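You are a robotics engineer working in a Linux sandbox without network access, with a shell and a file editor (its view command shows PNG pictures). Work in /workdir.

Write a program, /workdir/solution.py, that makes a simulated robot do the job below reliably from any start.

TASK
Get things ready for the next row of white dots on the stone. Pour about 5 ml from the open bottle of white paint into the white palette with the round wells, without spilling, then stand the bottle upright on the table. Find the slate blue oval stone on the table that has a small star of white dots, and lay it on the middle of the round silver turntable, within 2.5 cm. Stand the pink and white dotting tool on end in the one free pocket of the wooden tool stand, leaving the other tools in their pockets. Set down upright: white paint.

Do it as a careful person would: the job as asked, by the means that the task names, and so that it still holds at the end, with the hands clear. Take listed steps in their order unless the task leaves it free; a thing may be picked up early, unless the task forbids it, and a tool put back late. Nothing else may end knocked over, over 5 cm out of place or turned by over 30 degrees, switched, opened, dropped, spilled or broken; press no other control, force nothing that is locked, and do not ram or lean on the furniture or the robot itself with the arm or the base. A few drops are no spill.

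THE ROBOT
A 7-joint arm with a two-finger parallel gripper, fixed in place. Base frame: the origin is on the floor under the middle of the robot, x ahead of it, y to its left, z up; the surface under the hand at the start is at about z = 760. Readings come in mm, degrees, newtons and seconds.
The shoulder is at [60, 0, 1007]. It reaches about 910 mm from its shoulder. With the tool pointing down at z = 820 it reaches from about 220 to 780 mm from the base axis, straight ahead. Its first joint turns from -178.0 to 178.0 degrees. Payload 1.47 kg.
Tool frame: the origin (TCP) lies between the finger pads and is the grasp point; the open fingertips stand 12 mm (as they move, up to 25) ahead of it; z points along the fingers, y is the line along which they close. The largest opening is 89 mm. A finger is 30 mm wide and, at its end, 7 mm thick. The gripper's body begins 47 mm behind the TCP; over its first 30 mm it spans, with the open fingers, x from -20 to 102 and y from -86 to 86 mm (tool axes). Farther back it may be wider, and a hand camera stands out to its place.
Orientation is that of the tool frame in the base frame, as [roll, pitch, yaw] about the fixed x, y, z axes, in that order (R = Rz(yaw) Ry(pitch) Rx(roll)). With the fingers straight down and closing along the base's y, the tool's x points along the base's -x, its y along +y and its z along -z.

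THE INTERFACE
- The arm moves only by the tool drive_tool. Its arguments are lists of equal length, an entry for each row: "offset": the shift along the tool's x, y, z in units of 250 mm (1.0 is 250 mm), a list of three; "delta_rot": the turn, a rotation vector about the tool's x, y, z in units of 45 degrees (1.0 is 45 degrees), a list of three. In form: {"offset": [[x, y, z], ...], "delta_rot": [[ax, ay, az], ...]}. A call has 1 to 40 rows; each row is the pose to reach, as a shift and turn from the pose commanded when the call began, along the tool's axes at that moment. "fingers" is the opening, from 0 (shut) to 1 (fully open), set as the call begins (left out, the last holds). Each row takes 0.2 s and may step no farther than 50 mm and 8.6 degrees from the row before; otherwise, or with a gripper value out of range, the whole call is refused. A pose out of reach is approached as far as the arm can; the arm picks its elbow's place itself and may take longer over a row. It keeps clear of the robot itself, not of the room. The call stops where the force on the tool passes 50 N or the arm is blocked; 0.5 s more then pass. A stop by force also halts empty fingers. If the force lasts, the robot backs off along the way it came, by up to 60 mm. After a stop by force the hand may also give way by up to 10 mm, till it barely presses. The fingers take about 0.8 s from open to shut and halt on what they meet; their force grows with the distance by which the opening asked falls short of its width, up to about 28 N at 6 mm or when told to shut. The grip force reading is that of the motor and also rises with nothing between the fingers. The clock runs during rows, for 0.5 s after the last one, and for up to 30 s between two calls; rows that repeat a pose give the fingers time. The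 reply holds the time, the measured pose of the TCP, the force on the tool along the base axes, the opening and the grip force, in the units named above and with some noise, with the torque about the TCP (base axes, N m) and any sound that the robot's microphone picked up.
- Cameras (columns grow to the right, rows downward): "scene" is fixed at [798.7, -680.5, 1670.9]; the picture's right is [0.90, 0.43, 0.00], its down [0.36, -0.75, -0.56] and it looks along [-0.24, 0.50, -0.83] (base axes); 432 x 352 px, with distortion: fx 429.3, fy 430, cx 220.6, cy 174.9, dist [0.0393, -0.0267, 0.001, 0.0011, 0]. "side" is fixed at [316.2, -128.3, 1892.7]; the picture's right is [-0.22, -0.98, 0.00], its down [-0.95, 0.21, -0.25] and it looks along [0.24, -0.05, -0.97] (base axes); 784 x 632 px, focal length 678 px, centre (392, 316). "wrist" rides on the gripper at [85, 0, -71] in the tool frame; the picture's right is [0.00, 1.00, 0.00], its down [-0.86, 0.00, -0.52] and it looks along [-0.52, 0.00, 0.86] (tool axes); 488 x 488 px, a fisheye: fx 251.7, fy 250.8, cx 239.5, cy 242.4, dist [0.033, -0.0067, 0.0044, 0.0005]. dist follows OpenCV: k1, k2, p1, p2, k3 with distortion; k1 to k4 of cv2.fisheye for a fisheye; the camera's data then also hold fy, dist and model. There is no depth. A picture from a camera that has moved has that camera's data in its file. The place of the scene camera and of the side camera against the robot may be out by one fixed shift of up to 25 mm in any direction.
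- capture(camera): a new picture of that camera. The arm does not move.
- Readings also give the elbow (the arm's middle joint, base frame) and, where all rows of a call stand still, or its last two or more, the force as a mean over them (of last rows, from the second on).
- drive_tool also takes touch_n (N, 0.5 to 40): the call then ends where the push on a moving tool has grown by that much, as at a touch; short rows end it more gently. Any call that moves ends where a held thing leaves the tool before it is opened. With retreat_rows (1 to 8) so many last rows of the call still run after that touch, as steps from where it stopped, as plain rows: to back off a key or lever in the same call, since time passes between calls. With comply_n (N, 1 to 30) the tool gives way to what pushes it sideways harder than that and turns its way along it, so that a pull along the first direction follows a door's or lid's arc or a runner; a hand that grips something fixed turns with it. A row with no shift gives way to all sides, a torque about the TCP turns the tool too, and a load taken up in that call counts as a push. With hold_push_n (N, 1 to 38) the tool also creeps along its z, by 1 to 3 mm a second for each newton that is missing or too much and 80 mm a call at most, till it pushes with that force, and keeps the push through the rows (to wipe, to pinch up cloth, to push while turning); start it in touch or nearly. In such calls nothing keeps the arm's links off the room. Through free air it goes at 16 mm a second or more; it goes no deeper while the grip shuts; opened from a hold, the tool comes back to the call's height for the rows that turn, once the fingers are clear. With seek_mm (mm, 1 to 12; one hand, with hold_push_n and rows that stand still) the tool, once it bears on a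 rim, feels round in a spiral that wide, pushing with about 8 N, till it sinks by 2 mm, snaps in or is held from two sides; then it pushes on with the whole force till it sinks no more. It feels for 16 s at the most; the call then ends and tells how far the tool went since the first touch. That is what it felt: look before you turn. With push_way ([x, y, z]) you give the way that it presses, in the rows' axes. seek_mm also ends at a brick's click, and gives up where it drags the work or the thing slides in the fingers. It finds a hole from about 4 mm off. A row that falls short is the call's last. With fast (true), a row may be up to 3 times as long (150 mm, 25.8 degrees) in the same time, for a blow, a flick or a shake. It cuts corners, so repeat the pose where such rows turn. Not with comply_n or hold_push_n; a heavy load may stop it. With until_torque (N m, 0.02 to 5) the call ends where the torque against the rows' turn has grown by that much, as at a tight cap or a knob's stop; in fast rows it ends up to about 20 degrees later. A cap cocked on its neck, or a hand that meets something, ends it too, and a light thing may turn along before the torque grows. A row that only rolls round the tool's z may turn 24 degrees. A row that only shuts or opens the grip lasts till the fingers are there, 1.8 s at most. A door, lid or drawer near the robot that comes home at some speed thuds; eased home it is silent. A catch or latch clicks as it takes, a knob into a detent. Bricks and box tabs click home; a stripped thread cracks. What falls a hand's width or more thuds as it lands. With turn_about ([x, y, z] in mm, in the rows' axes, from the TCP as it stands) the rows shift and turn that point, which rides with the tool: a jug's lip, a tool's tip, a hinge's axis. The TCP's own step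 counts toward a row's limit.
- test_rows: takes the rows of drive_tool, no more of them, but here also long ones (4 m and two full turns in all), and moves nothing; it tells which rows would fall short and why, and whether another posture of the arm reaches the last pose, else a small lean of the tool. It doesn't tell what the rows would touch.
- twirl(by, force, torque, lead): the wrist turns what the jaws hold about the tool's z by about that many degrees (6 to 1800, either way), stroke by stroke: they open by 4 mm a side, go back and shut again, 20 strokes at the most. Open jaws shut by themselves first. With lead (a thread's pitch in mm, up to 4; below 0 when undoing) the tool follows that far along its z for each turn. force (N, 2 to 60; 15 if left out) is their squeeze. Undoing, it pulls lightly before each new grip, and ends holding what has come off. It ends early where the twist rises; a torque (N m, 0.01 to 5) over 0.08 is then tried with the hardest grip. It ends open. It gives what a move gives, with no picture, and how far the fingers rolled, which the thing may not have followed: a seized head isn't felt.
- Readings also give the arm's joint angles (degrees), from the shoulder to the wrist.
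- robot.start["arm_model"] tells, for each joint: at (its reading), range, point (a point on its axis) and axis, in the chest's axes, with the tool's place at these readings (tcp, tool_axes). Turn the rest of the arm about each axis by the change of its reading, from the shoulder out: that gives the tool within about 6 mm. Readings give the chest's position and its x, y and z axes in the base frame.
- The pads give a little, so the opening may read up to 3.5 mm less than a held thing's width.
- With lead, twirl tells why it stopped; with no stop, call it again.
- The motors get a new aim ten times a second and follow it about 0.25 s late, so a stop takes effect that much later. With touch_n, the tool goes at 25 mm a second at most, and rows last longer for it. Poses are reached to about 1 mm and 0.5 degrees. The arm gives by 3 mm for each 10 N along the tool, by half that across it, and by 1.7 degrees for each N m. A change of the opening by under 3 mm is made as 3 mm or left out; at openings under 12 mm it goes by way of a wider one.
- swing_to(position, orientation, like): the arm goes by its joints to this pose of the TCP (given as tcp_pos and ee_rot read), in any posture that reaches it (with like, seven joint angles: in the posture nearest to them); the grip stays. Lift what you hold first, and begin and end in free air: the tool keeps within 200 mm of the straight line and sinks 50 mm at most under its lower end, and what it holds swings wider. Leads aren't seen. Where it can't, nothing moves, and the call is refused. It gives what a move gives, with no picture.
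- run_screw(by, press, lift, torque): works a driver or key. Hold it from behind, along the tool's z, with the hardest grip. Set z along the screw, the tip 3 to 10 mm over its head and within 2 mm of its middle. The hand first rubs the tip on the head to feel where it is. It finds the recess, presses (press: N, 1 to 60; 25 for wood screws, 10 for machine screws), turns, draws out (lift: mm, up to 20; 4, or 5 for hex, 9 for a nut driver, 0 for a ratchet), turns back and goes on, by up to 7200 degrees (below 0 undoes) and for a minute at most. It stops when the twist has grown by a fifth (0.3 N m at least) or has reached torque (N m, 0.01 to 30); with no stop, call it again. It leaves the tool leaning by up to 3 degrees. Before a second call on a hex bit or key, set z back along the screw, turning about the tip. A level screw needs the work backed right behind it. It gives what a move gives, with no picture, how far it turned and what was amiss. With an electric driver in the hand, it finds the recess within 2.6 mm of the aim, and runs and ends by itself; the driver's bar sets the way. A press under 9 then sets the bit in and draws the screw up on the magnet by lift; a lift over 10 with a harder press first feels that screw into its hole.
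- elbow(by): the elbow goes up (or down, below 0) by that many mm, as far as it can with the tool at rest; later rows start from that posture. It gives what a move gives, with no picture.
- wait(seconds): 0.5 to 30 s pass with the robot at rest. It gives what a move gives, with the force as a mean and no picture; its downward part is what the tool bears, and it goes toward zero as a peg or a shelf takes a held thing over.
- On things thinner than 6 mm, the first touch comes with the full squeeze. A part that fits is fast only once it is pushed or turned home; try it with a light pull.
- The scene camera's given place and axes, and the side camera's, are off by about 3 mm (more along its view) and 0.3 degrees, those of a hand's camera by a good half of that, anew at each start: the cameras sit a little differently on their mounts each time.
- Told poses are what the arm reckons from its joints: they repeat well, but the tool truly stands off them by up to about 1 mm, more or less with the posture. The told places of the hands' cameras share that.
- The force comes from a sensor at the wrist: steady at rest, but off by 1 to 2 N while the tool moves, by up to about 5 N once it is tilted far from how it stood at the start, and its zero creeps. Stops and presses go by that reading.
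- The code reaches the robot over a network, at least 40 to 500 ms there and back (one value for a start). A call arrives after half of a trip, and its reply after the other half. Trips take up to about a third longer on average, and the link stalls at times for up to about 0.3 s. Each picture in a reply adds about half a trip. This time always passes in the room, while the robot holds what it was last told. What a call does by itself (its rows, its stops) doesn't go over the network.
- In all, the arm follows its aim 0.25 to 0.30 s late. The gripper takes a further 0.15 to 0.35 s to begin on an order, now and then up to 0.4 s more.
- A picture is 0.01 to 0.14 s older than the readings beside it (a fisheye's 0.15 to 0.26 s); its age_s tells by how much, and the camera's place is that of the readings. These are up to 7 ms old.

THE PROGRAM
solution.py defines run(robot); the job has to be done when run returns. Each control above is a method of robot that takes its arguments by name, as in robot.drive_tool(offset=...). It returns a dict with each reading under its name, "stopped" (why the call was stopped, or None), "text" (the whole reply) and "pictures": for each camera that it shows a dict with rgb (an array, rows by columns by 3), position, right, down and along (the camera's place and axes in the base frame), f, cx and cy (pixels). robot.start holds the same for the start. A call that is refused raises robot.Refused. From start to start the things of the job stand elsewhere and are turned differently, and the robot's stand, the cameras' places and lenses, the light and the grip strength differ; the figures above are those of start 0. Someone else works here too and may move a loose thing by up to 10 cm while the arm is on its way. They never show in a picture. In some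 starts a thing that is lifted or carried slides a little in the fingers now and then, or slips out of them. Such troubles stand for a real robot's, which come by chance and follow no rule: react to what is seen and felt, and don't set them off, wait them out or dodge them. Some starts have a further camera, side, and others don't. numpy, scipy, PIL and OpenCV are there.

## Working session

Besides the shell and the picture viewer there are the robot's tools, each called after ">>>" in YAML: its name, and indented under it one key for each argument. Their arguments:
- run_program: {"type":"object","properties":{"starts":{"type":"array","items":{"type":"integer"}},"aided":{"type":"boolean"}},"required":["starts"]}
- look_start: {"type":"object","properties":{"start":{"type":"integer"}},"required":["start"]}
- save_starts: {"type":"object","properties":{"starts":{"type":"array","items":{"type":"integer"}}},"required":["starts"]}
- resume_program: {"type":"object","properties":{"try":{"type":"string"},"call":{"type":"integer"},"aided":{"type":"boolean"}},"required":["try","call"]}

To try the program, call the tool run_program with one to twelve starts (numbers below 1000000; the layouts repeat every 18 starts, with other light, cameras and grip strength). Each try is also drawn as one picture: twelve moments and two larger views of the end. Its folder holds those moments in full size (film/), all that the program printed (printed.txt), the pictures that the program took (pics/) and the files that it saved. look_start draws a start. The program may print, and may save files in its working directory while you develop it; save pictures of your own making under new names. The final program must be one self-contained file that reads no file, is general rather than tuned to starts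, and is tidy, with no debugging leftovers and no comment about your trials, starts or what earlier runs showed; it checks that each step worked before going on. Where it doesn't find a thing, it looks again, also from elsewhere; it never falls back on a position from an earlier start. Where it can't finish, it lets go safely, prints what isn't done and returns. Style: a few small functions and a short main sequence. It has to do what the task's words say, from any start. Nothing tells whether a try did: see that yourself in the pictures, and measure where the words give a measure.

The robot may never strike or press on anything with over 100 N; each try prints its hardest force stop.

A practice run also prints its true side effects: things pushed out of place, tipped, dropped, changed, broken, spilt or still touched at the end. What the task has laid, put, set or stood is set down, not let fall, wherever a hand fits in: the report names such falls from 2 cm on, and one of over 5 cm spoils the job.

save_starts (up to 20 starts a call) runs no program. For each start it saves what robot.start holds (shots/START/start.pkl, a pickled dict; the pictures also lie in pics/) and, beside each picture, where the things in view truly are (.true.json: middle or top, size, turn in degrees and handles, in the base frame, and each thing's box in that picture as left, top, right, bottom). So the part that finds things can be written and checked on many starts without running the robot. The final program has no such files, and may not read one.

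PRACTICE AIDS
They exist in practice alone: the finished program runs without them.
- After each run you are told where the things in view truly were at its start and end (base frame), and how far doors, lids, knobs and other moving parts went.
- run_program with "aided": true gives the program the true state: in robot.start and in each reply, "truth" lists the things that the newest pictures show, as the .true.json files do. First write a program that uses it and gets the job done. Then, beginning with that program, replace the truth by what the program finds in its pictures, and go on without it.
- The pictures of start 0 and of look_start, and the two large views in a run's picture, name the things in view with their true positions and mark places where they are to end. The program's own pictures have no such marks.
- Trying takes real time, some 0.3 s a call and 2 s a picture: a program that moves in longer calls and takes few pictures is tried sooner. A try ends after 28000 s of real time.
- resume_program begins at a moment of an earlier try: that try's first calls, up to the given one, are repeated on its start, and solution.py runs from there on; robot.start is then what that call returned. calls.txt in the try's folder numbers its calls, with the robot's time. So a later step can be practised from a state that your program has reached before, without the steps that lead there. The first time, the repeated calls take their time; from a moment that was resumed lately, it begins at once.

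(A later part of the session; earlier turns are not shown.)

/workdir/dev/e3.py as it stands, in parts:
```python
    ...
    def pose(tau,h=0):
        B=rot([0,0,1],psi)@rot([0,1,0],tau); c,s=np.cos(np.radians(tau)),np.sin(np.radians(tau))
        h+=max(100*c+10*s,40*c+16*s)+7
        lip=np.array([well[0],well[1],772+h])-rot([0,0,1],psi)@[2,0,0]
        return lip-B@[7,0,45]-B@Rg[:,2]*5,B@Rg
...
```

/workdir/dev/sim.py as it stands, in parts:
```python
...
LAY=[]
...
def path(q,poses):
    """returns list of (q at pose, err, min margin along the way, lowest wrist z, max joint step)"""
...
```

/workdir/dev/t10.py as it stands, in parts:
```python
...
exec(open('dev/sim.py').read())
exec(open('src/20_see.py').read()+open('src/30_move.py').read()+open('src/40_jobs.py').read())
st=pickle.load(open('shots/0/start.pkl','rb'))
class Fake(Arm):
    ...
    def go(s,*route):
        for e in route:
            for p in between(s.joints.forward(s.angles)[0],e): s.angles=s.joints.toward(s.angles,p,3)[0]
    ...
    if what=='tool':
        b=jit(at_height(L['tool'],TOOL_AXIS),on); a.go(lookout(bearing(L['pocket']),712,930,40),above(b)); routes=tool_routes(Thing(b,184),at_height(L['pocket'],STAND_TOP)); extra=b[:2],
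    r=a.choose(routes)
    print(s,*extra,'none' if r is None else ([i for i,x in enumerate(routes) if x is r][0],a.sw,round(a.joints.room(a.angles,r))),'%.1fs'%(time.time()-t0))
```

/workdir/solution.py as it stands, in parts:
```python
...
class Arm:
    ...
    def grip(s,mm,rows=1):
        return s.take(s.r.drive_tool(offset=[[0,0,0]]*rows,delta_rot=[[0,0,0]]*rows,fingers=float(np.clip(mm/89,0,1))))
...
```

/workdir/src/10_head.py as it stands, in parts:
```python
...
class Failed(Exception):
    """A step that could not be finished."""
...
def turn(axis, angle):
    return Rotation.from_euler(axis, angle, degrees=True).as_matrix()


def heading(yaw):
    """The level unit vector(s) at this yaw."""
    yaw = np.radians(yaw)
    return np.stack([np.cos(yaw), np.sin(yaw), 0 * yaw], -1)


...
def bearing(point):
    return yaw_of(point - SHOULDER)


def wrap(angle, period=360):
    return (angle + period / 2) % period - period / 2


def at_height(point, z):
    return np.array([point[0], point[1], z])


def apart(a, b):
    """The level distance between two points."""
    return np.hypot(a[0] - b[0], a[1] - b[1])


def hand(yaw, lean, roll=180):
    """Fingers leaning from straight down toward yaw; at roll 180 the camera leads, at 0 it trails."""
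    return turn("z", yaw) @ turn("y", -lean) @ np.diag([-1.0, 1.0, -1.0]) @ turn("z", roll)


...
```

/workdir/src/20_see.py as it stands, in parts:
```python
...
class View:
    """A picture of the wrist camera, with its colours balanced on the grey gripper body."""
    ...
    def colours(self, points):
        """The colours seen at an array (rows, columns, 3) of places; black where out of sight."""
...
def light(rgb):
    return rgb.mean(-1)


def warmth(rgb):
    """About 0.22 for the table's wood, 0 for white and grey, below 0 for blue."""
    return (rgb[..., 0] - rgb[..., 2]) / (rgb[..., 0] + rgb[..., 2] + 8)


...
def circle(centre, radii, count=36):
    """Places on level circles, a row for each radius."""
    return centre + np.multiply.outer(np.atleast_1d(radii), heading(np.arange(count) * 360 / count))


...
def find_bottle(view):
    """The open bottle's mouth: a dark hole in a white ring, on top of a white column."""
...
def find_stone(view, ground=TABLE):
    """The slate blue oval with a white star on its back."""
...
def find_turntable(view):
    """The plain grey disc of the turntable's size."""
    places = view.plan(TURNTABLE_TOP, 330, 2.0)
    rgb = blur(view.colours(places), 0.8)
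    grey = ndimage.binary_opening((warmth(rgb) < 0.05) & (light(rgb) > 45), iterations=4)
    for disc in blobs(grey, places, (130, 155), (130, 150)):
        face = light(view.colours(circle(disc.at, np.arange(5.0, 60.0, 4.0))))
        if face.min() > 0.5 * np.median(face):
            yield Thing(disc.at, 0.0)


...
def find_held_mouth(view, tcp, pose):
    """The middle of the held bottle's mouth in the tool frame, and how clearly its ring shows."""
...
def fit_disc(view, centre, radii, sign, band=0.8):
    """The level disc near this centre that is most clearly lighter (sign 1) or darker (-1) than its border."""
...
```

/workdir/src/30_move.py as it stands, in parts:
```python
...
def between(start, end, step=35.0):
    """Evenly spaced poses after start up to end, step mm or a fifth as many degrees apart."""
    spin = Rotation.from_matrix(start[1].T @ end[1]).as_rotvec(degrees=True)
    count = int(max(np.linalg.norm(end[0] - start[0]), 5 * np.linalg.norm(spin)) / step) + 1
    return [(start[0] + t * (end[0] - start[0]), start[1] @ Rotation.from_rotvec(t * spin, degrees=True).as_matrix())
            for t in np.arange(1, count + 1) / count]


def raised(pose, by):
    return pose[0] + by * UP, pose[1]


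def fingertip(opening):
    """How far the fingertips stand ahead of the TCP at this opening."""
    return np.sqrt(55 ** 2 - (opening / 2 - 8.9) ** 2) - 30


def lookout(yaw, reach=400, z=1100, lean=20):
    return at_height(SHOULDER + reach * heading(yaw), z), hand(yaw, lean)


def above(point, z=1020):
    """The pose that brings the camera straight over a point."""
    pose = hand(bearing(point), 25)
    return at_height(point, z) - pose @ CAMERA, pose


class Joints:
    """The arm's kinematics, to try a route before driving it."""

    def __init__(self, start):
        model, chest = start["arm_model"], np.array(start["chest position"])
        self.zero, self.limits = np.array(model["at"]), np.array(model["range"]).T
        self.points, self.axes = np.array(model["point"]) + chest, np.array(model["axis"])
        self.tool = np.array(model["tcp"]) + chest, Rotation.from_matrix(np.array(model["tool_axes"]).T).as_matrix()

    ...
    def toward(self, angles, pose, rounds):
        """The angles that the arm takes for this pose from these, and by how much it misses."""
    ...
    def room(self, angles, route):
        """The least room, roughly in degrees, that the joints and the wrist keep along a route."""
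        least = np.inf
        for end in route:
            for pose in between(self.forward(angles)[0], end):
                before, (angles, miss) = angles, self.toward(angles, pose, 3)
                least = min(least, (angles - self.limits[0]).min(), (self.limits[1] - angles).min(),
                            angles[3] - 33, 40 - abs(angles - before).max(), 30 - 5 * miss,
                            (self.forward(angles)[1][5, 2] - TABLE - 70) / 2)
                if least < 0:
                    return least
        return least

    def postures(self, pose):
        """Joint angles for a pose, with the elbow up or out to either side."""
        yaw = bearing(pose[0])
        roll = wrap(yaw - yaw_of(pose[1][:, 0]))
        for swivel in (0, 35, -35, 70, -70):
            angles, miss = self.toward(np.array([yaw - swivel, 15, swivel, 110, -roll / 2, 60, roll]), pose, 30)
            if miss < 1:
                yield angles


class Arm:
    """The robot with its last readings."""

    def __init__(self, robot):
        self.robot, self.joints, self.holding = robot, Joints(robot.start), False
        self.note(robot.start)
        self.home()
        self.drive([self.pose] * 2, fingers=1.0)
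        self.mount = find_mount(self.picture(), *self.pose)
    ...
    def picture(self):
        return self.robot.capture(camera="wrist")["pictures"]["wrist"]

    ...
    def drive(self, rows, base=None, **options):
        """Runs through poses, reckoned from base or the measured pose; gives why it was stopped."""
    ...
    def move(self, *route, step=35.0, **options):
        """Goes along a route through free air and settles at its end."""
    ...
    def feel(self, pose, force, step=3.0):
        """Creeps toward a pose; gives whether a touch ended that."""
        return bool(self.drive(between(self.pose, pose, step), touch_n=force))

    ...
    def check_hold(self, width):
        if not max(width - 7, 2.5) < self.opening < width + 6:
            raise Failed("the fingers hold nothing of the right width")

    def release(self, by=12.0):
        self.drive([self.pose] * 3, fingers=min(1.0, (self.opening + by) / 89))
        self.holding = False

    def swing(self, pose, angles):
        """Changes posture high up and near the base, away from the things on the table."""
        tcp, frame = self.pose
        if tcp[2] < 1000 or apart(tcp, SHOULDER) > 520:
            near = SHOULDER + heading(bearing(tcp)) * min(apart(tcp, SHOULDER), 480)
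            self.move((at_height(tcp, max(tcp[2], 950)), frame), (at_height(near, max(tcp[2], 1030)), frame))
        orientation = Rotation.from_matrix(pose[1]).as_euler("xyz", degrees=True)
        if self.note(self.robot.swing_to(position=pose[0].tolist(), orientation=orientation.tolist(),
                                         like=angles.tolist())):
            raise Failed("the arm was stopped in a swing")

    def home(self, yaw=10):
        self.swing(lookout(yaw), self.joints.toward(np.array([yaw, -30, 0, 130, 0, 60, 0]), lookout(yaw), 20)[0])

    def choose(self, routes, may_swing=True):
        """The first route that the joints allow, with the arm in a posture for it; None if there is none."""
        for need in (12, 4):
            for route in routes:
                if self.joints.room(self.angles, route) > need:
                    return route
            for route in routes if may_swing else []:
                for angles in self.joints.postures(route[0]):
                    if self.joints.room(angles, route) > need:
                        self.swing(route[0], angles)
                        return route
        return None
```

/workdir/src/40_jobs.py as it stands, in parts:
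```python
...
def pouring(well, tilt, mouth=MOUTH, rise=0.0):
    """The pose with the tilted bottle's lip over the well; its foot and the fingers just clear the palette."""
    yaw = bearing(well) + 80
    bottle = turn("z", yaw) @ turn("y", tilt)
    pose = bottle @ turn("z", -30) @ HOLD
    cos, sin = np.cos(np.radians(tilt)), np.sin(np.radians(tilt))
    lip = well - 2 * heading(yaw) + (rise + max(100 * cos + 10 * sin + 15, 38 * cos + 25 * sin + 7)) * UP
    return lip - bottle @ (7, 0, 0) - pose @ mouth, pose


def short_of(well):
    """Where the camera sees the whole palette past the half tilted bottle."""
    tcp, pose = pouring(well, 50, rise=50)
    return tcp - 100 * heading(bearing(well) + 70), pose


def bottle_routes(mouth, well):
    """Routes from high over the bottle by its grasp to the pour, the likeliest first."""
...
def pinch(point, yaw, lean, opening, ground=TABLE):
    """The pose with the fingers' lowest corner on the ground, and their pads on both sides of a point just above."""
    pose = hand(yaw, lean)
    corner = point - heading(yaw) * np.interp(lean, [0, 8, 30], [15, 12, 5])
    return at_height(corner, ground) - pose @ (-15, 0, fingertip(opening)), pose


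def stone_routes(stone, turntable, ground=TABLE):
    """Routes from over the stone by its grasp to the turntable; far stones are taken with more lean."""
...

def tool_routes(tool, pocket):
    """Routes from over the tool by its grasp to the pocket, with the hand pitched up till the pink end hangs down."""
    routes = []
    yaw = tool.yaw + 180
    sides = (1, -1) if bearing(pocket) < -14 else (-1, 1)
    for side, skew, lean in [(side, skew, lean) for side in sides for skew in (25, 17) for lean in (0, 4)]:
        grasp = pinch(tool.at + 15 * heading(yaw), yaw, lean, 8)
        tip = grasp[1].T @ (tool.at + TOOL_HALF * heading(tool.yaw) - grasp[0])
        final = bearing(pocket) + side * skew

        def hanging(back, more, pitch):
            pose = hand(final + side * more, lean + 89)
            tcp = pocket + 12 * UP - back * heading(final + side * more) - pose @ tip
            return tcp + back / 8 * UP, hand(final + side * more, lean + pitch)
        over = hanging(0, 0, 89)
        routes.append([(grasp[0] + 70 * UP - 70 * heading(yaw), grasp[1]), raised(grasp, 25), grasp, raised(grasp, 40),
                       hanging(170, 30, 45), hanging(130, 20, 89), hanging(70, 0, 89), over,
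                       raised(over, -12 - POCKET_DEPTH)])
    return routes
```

```bash
cd /workdir; python - <<'E'
s=open('src/30_move.py').read()
s=s.replace('''class Joints:''','''def aloft(pose):
    """The pose drawn up and in toward the base, where the arm may swing freely."""
    near = SHOULDER + heading(bearing(pose[0])) * min(apart(pose[0], SHOULDER), 480)
    return at_height(near, max(pose[0][2], 1020)), pose[1]


class Joints:''')
a=s.index("        tcp, frame = self.pose\n        if tcp[2] < 1000"); b=s.index("        orientation = Rot")
s=s[:a]+'''        if np.linalg.norm(aloft(self.pose)[0] - self.pose[0]) > 30:
            self.move(raised(self.pose, max(0, 940 - self.pose[0][2])), aloft(self.pose))
'''+s[b:]
s=s.replace('''        """Changes posture high up and near the base, away from the things on the table."""\n''','')
s=s.replace("self.joints.postures(route[0])","self.joints.postures(aloft(route[0]))").replace("self.swing(route[0], angles)","self.swing(aloft(route[0]), angles)")
open('src/30_move.py','w').write(s)
E
cat > dev/t11.py <<'E'
exec(open('dev/t10.py').read().split('what=sys')[0])
for s in (0,6,5,9):
    L=LAY[s]; a=Fake(); b=at_height(L['tool'],TOOL_AXIS)
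    a.go(lookout(bearing(L['pocket']),712,930,40),above(b)); r=tool_routes(Thing(b,184),at_height(L['pocket'],STAND_TOP))[1 if s==5 else 0]
    print(s)
    for p,o in zip(r,path(a.angles,r)): print('  ',p[0],o[0],'e %.1f m %.0f low %.0f dq %.0f'%o[1:])
E
python dev/t11.py
```

```text
0
   [ 648. -210.  855.] [-10.  37. -13.  85.   9.  59. -29.] e 0.0 m 74 low 1005 dq 7
   [ 718. -205.  810.] [-11.  56. -11.  60.  10.  65. -26.] e 0.0 m 62 low 960 dq 10
   [ 718. -205.  785.] [-11.  57. -11.  61.  10.  63. -26.] e 0.0 m 61 low 935 dq 1
   [ 718. -205.  825.] [-11.  55. -11.  59.  10.  67. -26.] e 0.0 m 62 low 955 dq 2
   [ 712. -371.  929.] [-48.  58.  15.  48.  34.  68. -89.] e 0.0 m 51 low 987 dq 10
   [ 730. -325.  924.] [ -68.   61.   41.   78.   74.   52. -132.] e 0.0 m 43 low 926 dq 9
   [ 775. -269.  916.] [ -67.   61.   55.   87.  114.   28. -170.] e 0.0 m 5 low 919 dq 17
   [ 844. -260.  907.] [ -52.   69.   51.   67.  108.   24. -162.] e 0.0 m 7 low 910 dq 7
   [ 844. -260.  851.] [ -51.   75.   49.   64.  107.   27. -164.] e 0.0 m 11 low 854 dq 3
6
   [648.  40. 855.] [ 8. 29. -5. 96.  3. 55. -2.] e 0.0 m 67 low 1005 dq 8
   [718.  45. 810.] [ 7. 47. -5. 74.  4. 59. -2.] e 0.0 m 71 low 960 dq 8
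   [718.  45. 785.] [ 7. 49. -4. 75.  4. 56. -2.] e 0.0 m 69 low 935 dq 1
   [718.  45. 825.] [ 7. 46. -5. 73.  4. 61. -2.] e 0.0 m 70 low 955 dq 2
   [756. 147. 929.] [ 47.  51. -39.  70. -17.  57.  87.] e 0.0 m 67 low 984 dq 9
   [759.  98. 924.] [ 69.  73. -69.  92. -48.  35. 127.] e 0.0 m 45 low 926 dq 6
   [783.  30. 916.] [  63.  113. -108.   99.  -60.  -21.  172.] e 0.0 m 3 low 919 dq 27
   [846.  -0. 907.] [  50.  105. -104.   82.  -61.  -12.  169.] e 0.0 m 4 low 910 dq 6
   [846.  -0. 851.] [  50.  108. -100.   80.  -59.   -7.  169.] e 0.0 m 6 low 854 dq 3
5
   [698. 140. 856.] [14. 39. -2. 81.  1. 56.  8.] e 0.0 m 79 low 1005 dq 7
   [768. 145. 811.] [13. 61. -2. 50.  1. 65.  7.] e 0.0 m 53 low 960 dq 13
   [768. 145. 786.] [13. 63. -2. 51.  2. 62.  7.] e 0.0 m 53 low 935 dq 1
   [768. 145. 826.] [13. 60. -2. 49.  1. 67.  7.] e 0.0 m 52 low 955 dq 2
   [788. 234. 928.] [ 43.  67. -37.  41. -16.  67.  84.] e 0.0 m 44 low 984 dq 11
   [796. 185. 923.] [ 65.  79. -67.  75. -46.  40. 124.] e 0.0 m 39 low 916 dq 11
   [828. 121. 916.] [ 63. 102. -98.  84. -67.  -4. 170.] e 0.0 m 5 low 908 dq 23
   [894.  98. 907.] [ 47.  95. -91.  64. -63.   5. 158.] e 0.0 m 8 low 899 dq 8
   [894.  98. 851.] [ 45. 100. -88.  60. -61.  10. 159.] e 0.0 m 16 low 843 dq 3
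9
   [648. 190. 855.] [18. 35. -0. 87.  0. 58. 14.] e 0.0 m 73 low 1005 dq 7
   [718. 195. 810.] [17. 54. -0. 62.  0. 64. 12.] e 0.0 m 64 low 960 dq 10
   [718. 195. 785.] [17. 56. -0. 63.  0. 61. 12.] e 0.0 m 62 low 935 dq 1
   [718. 195. 825.] [17. 53. -0. 61.  0. 66. 12.] e 0.0 m 63 low 955 dq 2
   [729. 275. 929.] [ 52.  52. -32.  64. -22.  60.  88.] e 0.0 m 66 low 984 dq 8
   [741. 227. 924.] [ 74.  68. -61.  87. -58.  41. 130.] e 0.0 m 45 low 926 dq 7
   [777. 165. 916.] [  67.   64.  -63.   94. -114.   25.  172.] e 30.5 m 3 low 919 dq 35
   [845. 147. 907.] [  52.   69.  -58.   76. -111.   23.  171.] e 0.9 m 3 low 910 dq 6
   [845. 147. 851.] [  50.   74.  -53.   74. -111.   27.  172.] e 3.1 m 3 low 854 dq 3
```

```bash
cd /workdir; python - <<'E'
s=open('src/30_move.py').read()
a=s.index("    def postures"); b=s.index("class Arm")
s=s[:a]+'''    def postures(self, pose):
        """Joint angles for a pose, with the elbow up or out to a side and the wrist bent either way."""
        for swivel in (0, 30, -30, 60, -60):
            for twist, roll in ((0, 0), (110, -140), (-110, 140)):
                seed = np.array([bearing(pose[0]) - swivel, 15, swivel, 110, twist, 60, roll])
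                angles, miss = self.toward(seed, pose, 25)
                if miss < 1 and angles[5] > 15:
                    yield angles


'''+s[b:]
s=s.replace("least = np.inf","least = 20").replace("SHOULDER), 480)","SHOULDER), 540)")
a=s.index("    def choose")
s=s[:a]+'''    def choose(self, routes):
        """The first route that the joints allow, with the arm brought into a posture for it."""
        for need in (12, 3):
            for route in routes:
                if self.joints.room(self.angles, route) > need:
                    return route
                options = [(self.joints.room(q, route), q) for q in self.joints.postures(aloft(route[0]))]
                room, angles = max(options, key=lambda option: option[0], default=(0, None))
                if room > need:
                    self.swing(aloft(route[0]), angles)
                    return route
        raise Failed("it is out of the arm's reach")

    def reaches(self, route):
        return self.joints.room(self.angles, route) > 4


'''
open('src/30_move.py','w').write(s)
s=open('src/40_jobs.py').read()
a=s.index("def tool_routes")
s=s[:a]+'''def tool_route(tool, lean):
    """From where the camera sees the whole tool down to a grasp by its white shaft, with the pink end trailing."""
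    yaw = tool.yaw + 180
    grasp = pinch(tool.at + 15 * heading(yaw), yaw, lean, 8)
    return [(grasp[0] + 70 * UP - 70 * heading(yaw), grasp[1]), raised(grasp, 25), grasp]


def pocket_routes(pocket, lean, tip):
    """Routes that bring the tool's tip (given in the tool frame) over the pocket and in, the hand held level."""
    routes = []
    sides = (1, -1) if bearing(pocket) < -14 else (-1, 1)
    for yaw in [bearing(pocket) + side * skew for side in sides for skew in (25, 17)]:
        pose = hand(yaw, lean + 89)
        over = pocket + 12 * UP - pose @ tip, pose
        routes.append([(over[0] + 30 * UP - 90 * heading(yaw), pose), over, raised(over, -12 - POCKET_DEPTH)])
    return routes


'''
open('src/40_jobs.py','w').write(s)
t=open('dev/t10.py').read()
t=t.replace("routes=tool_routes(Thing(b,184),at_height(L['pocket'],STAND_TOP)); extra=b[:2],","""tool=Thing(b,184); lean=next((l for l in (0,4) if a.reaches(tool_route(tool,l))),None); extra=b[:2],lean
        if lean is None: print(s,*extra); continue
        g=tool_route(tool,lean); a.go(*g); g=g[-1]; tip=g[1].T@(b+68*heading(184)-g[0]); routes=pocket_routes(at_height(L['pocket'],STAND_TOP),lean,tip)""")
t=t.replace("    r=a.choose(routes)\n","    try: r=a.choose(routes)\n    except Failed: r=None\n").replace("round(a.joints.room(a.angles,r))),","round(a.joints.room(a.angles,r))),a.angles,").replace("'%.1fs'%(time.time()-t0))","(a.go(*r) or a.angles) if r else '','%.1fs'%(time.time()-t0))")
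open('dev/t10.py','w').write(t)
E
python dev/t10.py tool 0;  python dev/t10.py bottle 0; python dev/t10.py bottle 1 | cut -c1-45 | paste - - -;  python dev/t10.py stone 1 | cut -c1-32 | paste - - -
```

```text
0 [ 703. -206.] 0 (0, 1, 20) [  -5.   -3.  -32.  143.  128.   60. -151.] [ -10.   66.  -24.   71.  149.   58. -139.] 0.8s
1 [753.  44.] 0 (0, 1, 20) [ -14.   -3.   32.  143. -128.   60.  151.] [  -8.   68.   24.   67. -149.   57.  137.] 0.5s
2 [ 703. -106.] 0 (0, 1, 20) [ -24.   -3.   32.  143. -127.   60.  150.] [ -20.   61.   24.   80. -149.   62.  142.] 0.5s
3 [703. 144.] 0 (0, 1, 20) [  -6.   -3.   32.  143. -127.   60.  150.] [  -2.   59.   23.   84. -149.   63.  143.] 0.5s
4 [ 703. -106.] 0 (0, 1, 20) [ -24.   -3.   32.  143. -127.   60.  150.] [ -20.   61.   24.   80. -149.   62.  142.] 0.5s
5 [753. 144.] 4 (0, 1, 20) [  -7.   -1.   32.  144. -130.   67.  153.] [   0.   70.   23.   64. -152.   60.  140.] 0.8s
6 [703.  44.] 0 (0, 1, 20) [ -13.   -3.   32.  143. -127.   60.  150.] [  -9.   58.   23.   85. -149.   64.  144.] 0.5s
7 [703.  94.] 0 (0, 1, 20) [ -10.   -3.   32.  143. -127.   60.  150.] [  -6.   58.   23.   85. -149.   64.  143.] 0.6s
8 [703.  94.] 0 (0, 1, 20) [ -10.   -3.   32.  143. -127.   60.  150.] [  -6.   58.   23.   85. -149.   64.  143.] 0.5s
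9 [703. 194.] 0 (0, 1, 20) [  -3.   -3.   32.  143. -127.   60.  150.] [   1.   60.   24.   81. -149.   63.  142.] 0.5s
10 [703. 194.] 0 (0, 1, 20) [  -3.   -3.   32.  143. -127.   60.  150.] [   1.   60.   24.   81. -149.   63.  142.] 0.7s
11 [703. 144.] 0 (0, 1, 20) [  -6.   -3.   32.  143. -127.   60.  150.] [  -2.   59.   23.   84. -149.   63.  143.] 0.7s
12 [703.  94.] 0 (0, 1, 20) [ -10.   -3.   32.  143. -127.   60.  150.] [  -6.   58.   23.   85. -149.   64.  143.] 0.7s
13 [703. 144.] 0 (0, 1, 20) [  -6.   -3.   32.  143. -127.   60.  150.] [  -2.   59.   23.   84. -149.   63.  143.] 0.5s
14 [753. 144.] 4 (0, 1, 20) [  -7.   -1.   32.  144. -130.   67.  153.] [   0.   70.   23.   64. -152.   60.  140.] 0.5s
15 [703.  94.] 0 (0, 1, 20) [ -10.   -3.   32.  143. -127.   60.  150.] [  -6.   58.   23.   85. -149.   64.  143.] 0.5s
16 [753.  44.] 0 (0, 1, 20) [ -14.   -3.   32.  143. -128.   60.  151.] [  -8.   68.   24.   67. -149.   57.  137.] 0.5s
17 [703.  44.] 0 (0, 1, 20) [ -13.   -3.   32.  143. -127.   60.  150.] [  -9.   58.   23.   85. -149.   64.  144.] 0.5s
0 [279. 112.] [783.   4.] (0, 1, 20) [  55.  -30.  -73.  135.   26.   99. -128.] [ 52.  87. -79.  82.  59.  44. -93.] 1.3s
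1 [426. 222.] [788. 185.] (0, 1, 20) [ -23.    4.   15.  122.   58.   96. -133.] [ 45.  62. -42.  75.  -5.  34. -59.] 1.0s
2 [261. 107.] [691.  51.] (0, 1, 20) [  51.  -33.  -71.  137.   24.  100. -127.] [ 70.  74. -72. 107.  54.  30. -97.] 1.4s
3 [285. 415.] [717. 309.] (0, 0, 20) [ 27. -40.  11. 130.   8.  85.  -9.] [ 75.  81. -73.  81.  50.  40. -89.] 0.3s
4 [335. 228.] [727.  82.] (0, 1, 20) [ -58.   -7.   49.  132.   57.  105. -139.] [ 38.  43. -33.  99. -36.  27. -38.] 1.2s
5 [368. 210.] [542. 358.] (0, 1, 20) [ -46.   -3.   34.  130.   56.  101. -137.] [ 76.  34. -40. 116. -46.  23. -28.] 1.1s
6 [238.  85.] [759. 183.] (0, 1, 20) [  42.  -38.  -68.  140.   20.  102. -125.] [ 66.  84. -76.  82.  55.  42. -91.] 1.1s
7 [434. 166.] [632. 288.] (0, 1, 20) [ -30.    2.   12.  125.   58.   97. -134.] [ 72.  45. -48. 109. -20.  20. -47.] 1.0s
8 [431. 351.] [716. 208.] (0, 0, 20) [ 27. -40.  11. 130.   8.  85.  -9.] [ 75.  82. -76.  92.  58.  39. -95.] 0.3s
9 [461. 548.] [537. 246.] (0, 0, 20) [ 27. -40.  11. 130.   8.  85.  -9.] [102.  51. -67. 133.  23.  11. -76.] 0.3s
10 [362. 393.] [572. 388.] (0, 0, 20) [ 27. -40.  11. 130.   8.  85.  -9.] [100.  72. -70. 105.  49.  29. -94.] 0.3s
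11 [428. 313.] [572. 267.] (0, 0, 20) [ 27. -40.  11. 130.   8.  85.  -9.] [ 104.   77.  -75.  119.   66.   32. -105.] 0.2s
12 [292. 279.] [681. 240.] (0, 1, 20) [ -29.   -5.   32.  131.   56.  103. -138.] [ 59.  46. -41. 102. -26.  24. -44.] 1.2s
13 [266. 280.] [630. 310.] (0, 1, 20) [ -35.    9.   48.  120.   44.  105. -137.] [ 65.  41. -38. 106. -35.  24. -37.] 1.2s
14 [360. 503.] [597. 302.] (0, 0, 20) [ 27. -40.  11. 130.   8.  85.  -9.] [ 95.  64. -66. 113.  40.  22. -89.] 0.3s
15 [432. 476.] [774. 253.] (0, 0, 20) [ 27. -40.  11. 130.   8.  85.  -9.] [ 62.  82. -72.  70.  45.  43. -84.] 0.3s
16 [346. 342.] [725. 226.] (0, 0, 17) [ 27. -40.  11. 130.   8.  85.  -9.] [ 74.  81. -74.  89.  54.  38. -93.] 0.3s
17 [279. 410.] [740. 179.] (0, 0, 19) [ 27. -40.  11. 130.   8.  85.  -9.] [ 69.  80. -73.  88.  52.  38. -92.] 0.4s
0 [238.  64.] [832.  17.] (0, 1, 12) [ 56. -9	1 [463. 134.] [721. 132.] (0, 1, 20) [ -36.  	2 [235.  81.] [711.   5.] (0, 1, 20) [  41.  
3 [317. 375.] [710. 251.] (0, 0, 18) [ 27. -4	4 [385. 170.] [705. 149.] (0, 1, 20) [ -52.  	5 [423. 220.] [503. 285.] (0, 1, 16) [  13.  
6 [235.  39.] [858. 181.] none [ 27. -40.  11	7 [401.  90.] [605. 223.] (0, 1, 20) [ -83.  	8 [488. 416.] [652. 198.] (0, 0, 20) [ 27. -4
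9 [367. 556.] [599. 218.] (0, 0, 20) [ 27. -4	10 [302. 364.] [517. 351.] (0, 0, 16) [ 27. -	11 [355. 373.] [584. 347.] (0, 0, 20) [ 27. -
12 [371. 325.] [695. 180.] (0, 0, 19) [ 27. -	13 [304. 243.] [600. 359.] (0, 1, 20) [ -43. 	14 [285. 531.] [604. 354.] (0, 0, 20) [ 27. -
15 [383. 510.] [841. 296.] none [ 27. -40.  1	16 [321. 422.] [755. 318.] (0, 0, 20) [ 27. -	17 [242. 451.] [674. 109.] (0, 0, 20) [ 27. -
0 [581. -66.] (0, 0, 20) [  6.  	1 [658. 207.] (0, 0, 20) [ 16.  	2 [443. -92.] (0, 0, 15) [ -6. -
3 [613.  52.] (0, 0, 20) [  8.  	4 [563. -78.] (0, 0, 20) [  2. -	5 [752. 425.] none [26. 46.  8. 
6 [495. 262.] (0, 0, 20) [ 25. -	7 [825. 322.] none [19. 51.  7. 	8 [475. 117.] (0, 0, 20) [ 15. -
9 [605. 392.] (0, 0, 20) [ 23.  	10 [527.  85.] (0, 0, 20) [ 11. 	11 [766. 186.] (0, 0, 20) [12. 2
12 [417.  85.] (0, 0, 12) [ 14. 	13 [479. 177.] (0, 0, 20) [ 20. 	14 [672. 230.] (0, 0, 20) [ 16. 
15 [618. 155.] (0, 0, 20) [ 13. 	16 [687. 237.] (0, 0, 20) [ 17. 	17 [748.  83.] (0, 0, 20) [  8. 
```

```bash
cd /workdir; python - <<'E'
s=open('src/20_see.py').read()
s=s.replace('''        face = light(view.colours(circle(disc.at, np.arange(5.0, 60.0, 4.0))))
        if face.min() > 0.5 * np.median(face):
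''','''        face = view.colours(circle(disc.at, np.arange(5.0, 60.0, 4.0)))
        black = (light(face) < 0.33 * np.median(light(face))) & (warmth(face) > -0.05)
        if black.mean() < 0.01:
''').replace('"""The plain grey disc of the turntable\'s size."""','"""The grey disc of the turntable\'s size, with no black switch on it as on a lamp\'s foot."""')
s+='''def neck_shine(view, tcp, pose, mouth):
    """How light the neck's floor is from deep inside out to the lip, against the mouth's ring."""
    axis = pose @ HOLD[2]
    down = -UP + axis[2] * axis
    floor = tcp + pose @ mouth + 5.5 * down / np.linalg.norm(down)
    strip = floor - np.multiply.outer(np.arange(14.0, 1.0, -1.0), axis)[:, None] \\
        + np.multiply.outer([-1.0, 0.0, 1.0], np.cross(axis, UP))
    ring = light(view.colours(tcp + (mouth + circle(0, 7.4) @ HOLD) @ pose.T))
    return light(view.colours(strip)).mean(1) / np.median(ring)


'''
open('src/20_see.py','w').write(s)
s=open('src/40_jobs.py').read()
s=s.replace('turn("z", -30) @ HOLD','turn("z", -np.interp(apart(well, SHOULDER), [750, 850], [30, 50])) @ HOLD')
open('src/40_jobs.py','w').write(s)
E
cat > src/50_steps.py <<'E'
# ---------------------------------------------------------------- shared steps

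def nearest(things, point, within):
    things = [thing for thing in things if apart(thing.at, point) < within]
    return min(things, key=lambda thing: apart(thing.at, point), default=None)


def sight(arm, finder, name, outlooks):
    """Looks out from one place after another till the finder sees its thing."""
    for pose in outlooks:
        arm.move(pose)
        for thing in finder(arm.look()):
            return thing
    raise Failed(f"the {name} was not found")


def survey(*yaws):
    """Outlooks over the table: first at these bearings, then nearer and farther all round."""
    return [lookout(yaw, 400 if yaw < 40 else 310, 1100, 20 if yaw < 40 else 8) for yaw in yaws] \
        + [lookout(yaw, 520, 1020, 25) for yaw in (55, 30, 5, -20, -40)] \
        + [lookout(yaw, 260, 1060, 0) for yaw in (-25, 15, 55)]


def locate(arm, finder, name, *yaws):
    """Sights a thing, then measures it from straight above."""
    thing = sight(arm, finder, name, survey(*yaws))
    arm.move(above(thing.at))
    return confirm(arm, finder, thing, name)


def confirm(arm, finder, thing, name):
    """The thing as a new picture shows it, moved or not."""
    thing = nearest(finder(arm.look()), thing.at, 150)
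    log(name, thing)
    if thing is None:
        raise Failed(f"the {name} is no longer where it was seen")
    return thing


def approach(arm, finder, thing, name, route_to, look_from=0):
    """Goes to a route's look-out point till the thing is seen to stay put; gives it and the route."""
    for _ in range(4):
        route = route_to(thing)
        arm.move(*route[:look_from + 1])
        before, thing = thing, confirm(arm, finder, thing, name)
        if apart(thing.at, before.at) < 6 and abs(wrap(thing.yaw - before.yaw, 180)) < 8:
            shift = thing.at - before.at
            return thing, [(tcp + shift, frame) for tcp, frame in route]
    raise Failed(f"the {name} does not stay in its place")


def pick(arm, grasp, width, opening):
    """Feels for the ground beside a lying thing and grips it with the fingertips just off the ground."""
    advance = (fingertip(width) - fingertip(opening)) * -grasp[1][2, 2]
    arm.move(raised(grasp, 28), fingers=opening / 89)
    arm.move(raised(grasp, advance + 22))
    if arm.feel(raised(grasp, advance + 5), 4):
        raise Failed("the fingers met something on their way down")
    touched = arm.feel(raised(grasp, advance - 5), 2.5, step=1.0)
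    log('ground', touched, arm.pose[0] - grasp[0] - advance * UP)
    if not touched:
        raise Failed("the fingers found no ground")
    grasp = at_height(grasp[0], arm.pose[0][2] + 1.0), grasp[1]
    arm.move(grasp)
    arm.move(grasp)
    log('grasp', arm.pose[0] - grasp[0])
    arm.grip(width)


def set_down(arm, pose, above_by=12.0):
    """Lowers what is held till it touches, near this pose, and lets go."""
    arm.move(raised(pose, above_by), step=15)
    if not arm.feel(raised(pose, -15), 2.5, step=1.5):
        raise Failed("the held thing found nothing to rest on")
    log('set down', arm.pose[0] - pose[0])
    arm.release()


# ---------------------------------------------------------------- the paint

def held_mouth(arm, view):
    arm.check_hold(2 * BOTTLE_RADIUS)
    mouth, clearness = find_held_mouth(view, *arm.pose)
    log('mouth', mouth - MOUTH, clearness)
    if clearness < 0.25:
        raise Failed("the bottle has shifted too far in the fingers")
    return mouth


def paint_in_well(view, well):
    """The well's middle and the ml of paint in it; 0 while the paint is no wider than the dry patch."""
    middle, radius, rim = fit_disc(view, well, (WELL_RADIUS - 0.5, WELL_RADIUS + 0.5), -1)
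    centre, size, edge = fit_disc(view, middle - 3 * UP, (9.0, 17.0), 1)
    log('well', middle - well, radius, rim, 'paint', centre - middle, size, edge)
    return middle, np.interp(size, [11.3, 12.0, 13.8, 15.2, 16.7], [0, 3.1, 4.8, 6.8, 8.5])


def dose(arm, well):
    """Tilts the bottle over the well, ever more slowly, till about 5 ml are in it."""
    tilt, poured, mouth = 62.0, 0.0, held_mouth(arm, arm.look())
    aim = pouring(well, tilt, mouth)
    arm.move(raised(aim, 30))
    arm.move(aim, step=15)
    try:
        while tilt < 104:
            view = arm.look()
            mouth = held_mouth(arm, view)
            before, (middle, poured) = poured, paint_in_well(view, well)
            shine = neck_shine(view, *arm.pose, mouth)
            log('tilt', tilt, 'shine', shine, 'poured', poured)
            if poured > 4.6:
                return
            tilt += 0 if poured > before + 0.4 else 0.5 if poured or shine[-5:].max() > 0.8 else 1 if shine.max() > 0.7 else 2
            base, aim = aim, pouring(well, tilt, mouth)
            if arm.drive(between(base, aim, 10) + [aim] * 2, base):
                raise Failed("the pour was stopped")
        raise Failed("no more paint comes out of the bottle")
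    finally:
        arm.move(pouring(well, tilt - 8, mouth), pouring(well, 55, mouth, 50), step=25)


def pour_paint(arm):
    well = locate(arm, find_palette, "palette", 10, 35, -15)
    bottle = sight(arm, find_bottle, "bottle", survey(45, 15, 65))
    bottle, route = approach(arm, find_bottle, bottle, "bottle", lambda b: arm.choose(bottle_routes(b.at, well.at)), 1)
    grasp = route[2]
    arm.move(raised(grasp, 70), fingers=0.72)
    if arm.feel(grasp, 4, step=5):
        raise Failed("the fingers met something beside the bottle")
    arm.grip(2 * BOTTLE_RADIUS)
    try:
        arm.move(raised(grasp, 110), step=20)
        held_mouth(arm, arm.look())
        well, _ = approach(arm, find_palette, well, "palette", lambda w: [short_of(w.at)])
        dose(arm, well.at)
        arm.look()
    finally:
        arm.move(raised(grasp, 110))
        slid = (MOUTH - find_held_mouth(arm.look(), *arm.pose)[0]) @ HOLD[2]
        set_down(arm, raised(grasp, slid))
        arm.move(raised(grasp, 90), step=20)
    if nearest(find_bottle(arm.look()), bottle.at, 15) is None:
        raise Failed("the bottle does not stand upright")


# ---------------------------------------------------------------- the stone

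def lay_stone(arm):
    turntable = locate(arm, find_turntable, "turntable", -20, -45, 5)
    stone = locate(arm, find_stone, "stone", 10, 35, -15)
    ground = TURNTABLE_TOP if apart(stone.at, turntable.at) < TURNTABLE_RADIUS else TABLE
    stone, route = approach(arm, lambda view: find_stone(view, ground), stone, "stone",
                            lambda s: arm.choose(stone_routes(s, turntable.at, ground)))
    pick(arm, route[1], 53, 68)
    arm.move(*route[2:4], step=25)
    arm.check_hold(53)
    set_down(arm, route[4])
    arm.move(route[5], above(turntable.at), fingers=1.0)
    view = arm.look()
    turntable = nearest(find_turntable(view), turntable.at, 150) or turntable
    log(turntable, list(find_stone(view, TURNTABLE_TOP)))
    if nearest(find_stone(view, TURNTABLE_TOP), turntable.at, 15) is None:
        raise Failed("the stone is not on the middle of the turntable")


# ---------------------------------------------------------------- the dotting tool

def stand_tool(arm):
    tool = sight(arm, find_tool, "tool", survey(-5, 20, -30))
    outlooks = [lookout(bearing(tool.at) + skew, 700, 930, 40) for skew in (-6, -20, 8, 22, -34)]
    pocket = sight(arm, find_pocket, "free pocket", outlooks)
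    outlook = lookout(bearing(pocket.at), apart(pocket.at, SHOULDER) - 95, 925, 40)
    arm.move(outlook)
    pocket = confirm(arm, find_pocket, pocket, "free pocket")
    arm.move(above(tool.at))
    tool = confirm(arm, find_tool, tool, "tool")
    lean = 0 if arm.reaches(tool_route(tool, 0)) else 4
    tool, route = approach(arm, find_tool, tool, "tool", lambda t: arm.choose([tool_route(t, lean)]))
    pick(arm, route[2], 8, 19)
    tip = arm.pose[1].T @ (tool.at + TOOL_HALF * heading(tool.yaw) - arm.pose[0])
    arm.move(raised(arm.pose, 30), step=15)
    arm.look()
    near, over, seated = arm.choose(pocket_routes(pocket.at, lean, tip))
    arm.move(near)
    arm.look()
    arm.move(over, step=20)
    arm.move(over)
    arm.look()
    touched = arm.feel(raised(seated, -6), 3, step=2.0)
    log('seated', touched, arm.pose[0] - seated[0])
    arm.look()
    if arm.pose[0][2] > seated[0][2] + 20:
        raise Failed("the tool missed the pocket")
    arm.release(9)
    arm.move((arm.pose[0] - 60 * arm.pose[1][:, 2], arm.pose[1]), step=15)
    arm.look()
    arm.move(near)
    arm.look()
    arm.home()
    arm.move(outlook, fingers=1.0)
    arm.look()


E
cat > src/90_main.py <<'E'
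def run(robot):
    arm = Arm(robot)
    for step in STEPS:
        try:
            step(arm)
        except (Failed, robot.Refused) as why:
            print("not done:", why)
            log('FAILED', why)
        arm.home()
E
cat > dev/tail.py <<'E'


# dev hooks
import pickle, time
np.set_printoptions(precision=2, suppress=True, linewidth=250)
_T0 = time.time(); _S = {'n': 0, 'clock': 0}
def log(*a):
    with open('log.txt', 'a') as f:
        print('%5.1f' % _S['clock'], *[('%.2f' % x if isinstance(x, (float, np.floating)) else (x.at, round(float(x.yaw), 1)) if isinstance(x, Thing) else x) for x in a], file=f)
_note = Arm.note
def note(self, r):
    s = _note(self, r); _S['clock'] = r['clock']
    if s: log('STOP', s, r['wrist_force'], r['opening'])
    return s
Arm.note = note
def look(self):
    pic = self.picture(); _S['n'] += 1
    pickle.dump((pic, self.pose, self.mount), open('look%03d.pkl' % _S['n'], 'wb')); log('look', _S['n'], self.angles.round(), self.opening)
    return View(pic, self.pose[0] + self.pose[1] @ self.mount)
Arm.look = look
E
cat > dev/build.sh <<'E'
#!/bin/bash
# usage: build.sh [extra python]
cd /workdir; cat src/*.py dev/tail.py > solution.py; echo -e "$1" >> solution.py; python -c "import ast;exec(open('solution.py').read())" && wc -l solution.py
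E
chmod +x dev/build.sh; dev/build.sh "STEPS=[lay_stone,stand_tool]"
```

```text
788 solution.py
```

>>> run_program:
  starts: [0,5,11]
  aided: true

```text
start 0: the program ran to its end; ended at 73 s after 43 calls; force stops 0; side effects: none; picture: runs/009_start0/film.png
truly, at the start (base frame, mm): white paint bottle middle [279.0, 112.0, 810.0], turned 57.0 degrees; paint palette middle [766.0, -8.0, 766.0], turned 37.0 degrees; craft table top [620.0, -150.0, 760.0], turned -90.0 degrees; slate blue oval stone middle [622.0, -18.0, 770.0], turned -87.0 degrees; turntable top top [580.0, -420.0, 793.0], turned -90.0 degrees; pink and white dotting tool middle [703.0, -206.0, 766.0], turned 4.0 degrees; free tool stand pocket top [862.0, -258.0, 768.0], turned -90.0 degrees; paint bottle cap middle [410.0, 100.0, 767.0], turned -90.0 degrees; paper towel middle [638.0, -138.0, 760.0], its own corners [[507.0, 10.0, 760.0], [489.0, -269.0, 760.0], [769.0, -287.0, 760.0], [786.0, -7.0, 760.0]], 100% lying open; blue paint pot middle [610.0, 100.0, 774.0], turned -90.0 degrees
truly, at the end (base frame, mm): white paint bottle middle [279.0, 112.0, 810.0], turned 57.0 degrees; paint palette middle [766.0, -8.0, 766.0], turned 37.0 degrees; craft table top [620.0, -150.0, 760.0], turned -90.0 degrees; slate blue oval stone middle [622.0, -18.0, 770.0], turned -87.0 degrees; turntable top top [580.0, -420.0, 793.0], turned -90.0 degrees; pink and white dotting tool middle [888.0, -239.0, 817.0], turned 0.0 degrees; free tool stand pocket top [862.0, -258.0, 768.0], turned -90.0 degrees; paint bottle cap middle [410.0, 100.0, 767.0], turned -90.0 degrees; small mixing cup middle [545.0, 195.0, 780.0], turned -90.0 degrees; blue paint pot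 middle [610.0, 100.0, 774.0], turned -90.0 degrees; pink pot lid middle [650.0, 185.0, 784.0], turned -90.0 degrees; paint bottle cap middle [750.0, 140.0, 856.0], turned -105.0 degrees; pink paint pot middle [650.0, 185.0, 773.0], turned -90.0 degrees; bare oval cement stone middle [550.0, 310.0, 769.0], turned -102.0 degrees; wooden stirring stick middle [603.0, 270.0, 761.0], turned -94.0 degrees; teal pot lid middle [665.0, 260.0, 784.0], turned -90.0 degrees
truly, parts that move: work lamp head turns from -40 (shut) to 40 (open) degrees: -0 at the start, -0 to -0 on the way, -0 at the end; turntable plate turns from 0 (shut) to 360 (open) degrees: -0 at the start, -0 to -0 on the way, -0 at the end
not done: the fingers found no ground
not done: the arm fell short (stopped in row 8: the held thing left the tool; the commanded pose is now the measured one)

start 5: the program ran to its end; ended at 104 s after 58 calls; force stops 0; side effects: none; picture: runs/009_start5/film.png
truly, at the start (base frame, mm): white paint bottle middle [368.0, 210.0, 810.0], turned 5.0 degrees; paint palette middle [563.0, 359.0, 766.0], turned -176.0 degrees; craft table top [670.0, 200.0, 760.0], turned -90.0 degrees; slate blue oval stone middle [710.0, 342.0, 770.0], turned -87.0 degrees; turntable top top [630.0, -70.0, 793.0], turned -90.0 degrees; pink and white dotting tool middle [753.0, 144.0, 766.0], turned 4.0 degrees; free tool stand pocket top [912.0, 92.0, 768.0], turned -90.0 degrees; turntable plate middle [630.0, -70.0, 788.0], turned to -0.0 degrees (shut 0.0, open 360.0); black round stone middle [600.0, -230.0, 770.0], turned -82.0 degrees; teal oval stone middle [595.0, -330.0, 769.0], turned -10.0 degrees; varnish brush middle [675.0, -300.0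, 765.0], turned 91.0 degrees
truly, at the end (base frame, mm): white paint bottle middle [368.0, 210.0, 810.0], turned 5.0 degrees; paint palette middle [563.0, 359.0, 766.0], turned -176.0 degrees; craft table top [670.0, 200.0, 760.0], turned -90.0 degrees; slate blue oval stone middle [710.0, 342.0, 770.0], turned -87.0 degrees; turntable top top [630.0, -70.0, 793.0], turned -90.0 degrees; pink and white dotting tool middle [916.0, 89.0, 835.0], turned -25.0 degrees; free tool stand pocket top [912.0, 92.0, 768.0], turned -90.0 degrees; turntable plate middle [630.0, -70.0, 788.0], turned to -0.0 degrees (shut 0.0, open 360.0); cotton swab middle [691.0, 15.0, 762.0], turned -100.0 degrees; cotton swab middle [713.0, 15.0, 762.0], turned -93.0 degrees; paper towel middle [688.0, 212.0, 760.0], its own corners [[557.0, 360.0, 760.0], [540.0, 81.0, 760.0], [819.0, 63.0, 760.0], [837.0, 343.0, 760.0]], 100% lying open; cotton swab middle [735.0, 15.0, 762.0], turned -86.0 degrees
truly, parts that move: turntable plate turns from 0 (shut) to 360 (open) degrees: -0 at the start, -0 to -0 on the way, -0 at the end
not done: the fingers found no ground

start 11: the program ran to its end; ended at 123 s after 67 calls; force stops 0; side effects: none; picture: runs/009_start11/film.png
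truly, at the start (base frame, mm): white paint bottle middle [428.0, 313.0, 810.0], turned -76.0 degrees; paint palette middle [576.0, 287.0, 767.0], turned -101.0 degrees; craft table top [620.0, 200.0, 760.0], turned -90.0 degrees; slate blue oval stone middle [780.0, 261.0, 769.0], turned -87.0 degrees; turntable top top [580.0, -70.0, 793.0], turned -90.0 degrees; pink and white dotting tool middle [703.0, 144.0, 766.0], turned 4.0 degrees; free tool stand pocket top [862.0, 92.0, 768.0], turned -90.0 degrees; paint bottle cap middle [410.0, 450.0, 767.0], turned -90.0 degrees; small mixing cup middle [545.0, 545.0, 780.0], turned -90.0 degrees; blue paint pot middle [610.0, 450.0, 774.0], turned -90.0 degrees; left table drawer middle [419.0, 580.0, 659.0], slid to 0.0 (shut 0.0, open 320.0)
truly, at the end (base frame, mm): white paint bottle middle [428.0, 313.0, 810.0], turned -76.0 degrees; paint palette middle [578.0, 287.0, 767.0], turned -100.0 degrees; craft table top [620.0, 200.0, 760.0], turned -90.0 degrees; slate blue oval stone middle [581.0, -69.0, 802.0], turned -98.0 degrees; turntable top top [580.0, -70.0, 793.0], turned -88.0 degrees; pink and white dotting tool middle [864.0, 92.0, 836.0], turned -14.0 degrees; free tool stand pocket top [862.0, 92.0, 768.0], turned -90.0 degrees; turntable plate middle [580.0, -70.0, 788.0], turned to 1.7 degrees (shut 0.0, open 360.0); painting turntable middle [580.0, -70.0, 770.0], turned -90.0 degrees; cotton swab middle [641.0, 15.0, 762.0], turned -100.0 degrees; cotton swab middle [663.0, 15.0, 762.0], turned -93.0 degrees; paper towel middle [641.0, 213.0, 761.0], its own corners [[509.0, 359.0, 760.0], [495.0, 80.0, 760.0], [775.0, 69.0, 760.0], [788.0, 341.0, 760.0]], 100% lying open; cotton swab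 middle [685.0, 15.0, 762.0], turned -86.0 degrees; rinsing water cup middle [750.0, -35.0, 798.0], turned -90.0 degrees; work lamp head middle [860.0, 247.0, 1171.0], turned to -0.0 degrees (shut -40.0, open 40.0)
truly, parts that move: left table drawer slides from 0 (shut) to 320 (open) mm: 0 at the start, 0 to 0 on the way, 0 at the end; turntable plate turns from 0 (shut) to 360 (open) degrees: -0 at the start, -0 to 1.7 on the way, 1.7 at the end; work lamp head turns from -40 (shut) to 40 (open) degrees: -0 at the start, -0 to -0 on the way, -0 at the end
```

```bash
cd /workdir; for s in 0 5 11; do echo == $s; cut -c1-200 runs/009_start$s/log.txt | grep -v '^ *[0-9.]* look'; done; tail -25 runs/009_start0/calls.txt | cut -c1-220
```

```text
== 0
  9.9 turntable (array([ 580.68, -420.71,  793.  ]), 0.0)
 17.1 stone (array([622.61, -18.46, 770.  ]), -177.3)
 18.8 stone (array([621.21, -17.97, 770.  ]), -177.4)
 26.2 ground False [ 0.51  0.12 -4.52]
 26.2 FAILED the fingers found no ground
 38.2 free pocket (array([ 863.2 , -258.09,  812.  ]), 95.3)
 41.2 tool (array([ 703.67, -205.35,  765.5 ]), 184.9)
 43.9 tool (array([ 702.41, -205.39,  765.5 ]), 184.3)
 51.4 STOP stopped in row 6: the force on the tool changed by as much as was asked; the commanded pose now lies on the row's line, as far along as the tool got [-0.2, 0.0, 1.0] 18.50
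 51.4 ground True [ 0.45 -0.2   2.33]
 53.8 grasp [ 0.15  0.1  -0.2 ]
 66.2 STOP stopped in row 8: the held thing left the tool; the commanded pose is now the measured one [-0.2, -0.1, 0.9] 0.00
 66.2 FAILED the arm fell short (stopped in row 8: the held thing left the tool; the commanded pose is now the measured one)
== 5
 10.1 turntable (array([629.05, -70.06, 793.  ]), 0.0)
 17.1 stone (array([709.45, 340.88, 770.  ]), -177.1)
 19.5 stone (array([708.79, 340.98, 770.  ]), -177.3)
 27.5 ground False [ 0.4   0.52 -4.29]
 27.5 FAILED the fingers found no ground
 40.9 free pocket (array([911.5 ,  91.25, 812.  ]), 78.7)
 43.7 tool (array([751.89, 143.7 , 765.5 ]), 184.9)
 46.4 tool (array([751.42, 143.37, 765.5 ]), 184.5)
 54.1 STOP stopped in row 7: the force on the tool changed by as much as was asked; the commanded pose now lies on the row's line, as far along as the tool got [-0.2, -0.1, 1.0] 18.20
 54.1 ground True [ 0.2  -0.43  1.85]
 56.8 grasp [ 0.    0.37 -0.2 ]
 82.7 STOP stopped in row 31: the force on the tool changed by as much as was asked; the commanded pose now lies on the row's line, as far along as the tool got [-0.7, 3.4, 1.1] 9.60
 82.7 seated True [ 1.08 -0.47 -0.68]
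== 11
 10.4 turntable (array([580.29, -69.24, 793.  ]), 0.0)
 17.5 stone (array([779.12, 261.43, 770.  ]), -176.5)
 19.9 stone (array([778.96, 261.26, 770.  ]), -176.3)
 28.8 STOP stopped in row 11: the force on the tool changed by as much as was asked; the commanded pose now lies on the row's line, as far along as the tool got [0.1, -0.3, 0.8] 68.00
 28.8 ground True [ 0.32 -0.32 -3.99]
 31.5 grasp [-0.08  0.88  0.2 ]
 42.7 STOP stopped in row 10: the force on the tool changed by as much as was asked; the commanded pose now lies on the row's line, as far along as the tool got [0.0, -0.3, -0.7] 52.90
 42.7 set down [ 0.03 -0.41  0.7 ]
 46.7 (array([580.12, -69.48, 793.  ]), 0.0) [Thing(at=array([581.53, -68.32, 803.  ]), yaw=np.float64(172.79128205489172))]
 59.5 free pocket (array([862.35,  92.34, 812.  ]), 91.2)
 62.5 tool (array([707.36, 151.46, 765.5 ]), 186.6)
 65.2 tool (array([706.27, 150.48, 765.5 ]), 186.1)
 73.3 STOP stopped in row 7: the force on the tool changed by as much as was asked; the commanded pose now lies on the row's line, as far along as the tool got [0.5, -0.7, 1.1] 18.40
 73.3 ground True [0.53 0.28 2.33]
 76.1 grasp [0.53 0.28 0.  ]
101.1 STOP stopped in row 31: the force on the tool changed by as much as was asked; the commanded pose now lies on the row's line, as far along as the tool got [-0.7, 0.0, 0.3] 9.50
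101.1 seated True [ 0.35 -0.59 -0.38]
19 30.3 s swing_to
20 31.9 s drive_tool
21 32.0 s capture
22 35.7 s drive_tool
23 35.8 s capture
24 38.2 s drive_tool
25 38.4 s capture
26 41.2 s drive_tool
27 41.3 s capture
28 43.9 s drive_tool
29 43.9 s capture
30 46.6 s drive_tool
31 47.8 s drive_tool
32 49.6 s drive_tool
33 51.4 s drive_tool
34 52.6 s drive_tool
35 53.8 s drive_tool
36 55.4 s drive_tool
37 57.0 s drive_tool
38 57.1 s capture
39 60.4 s drive_tool
40 64.1 s swing_to
41 66.2 s drive_tool
42 68.8 s drive_tool
43 72.5 s swing_to
```

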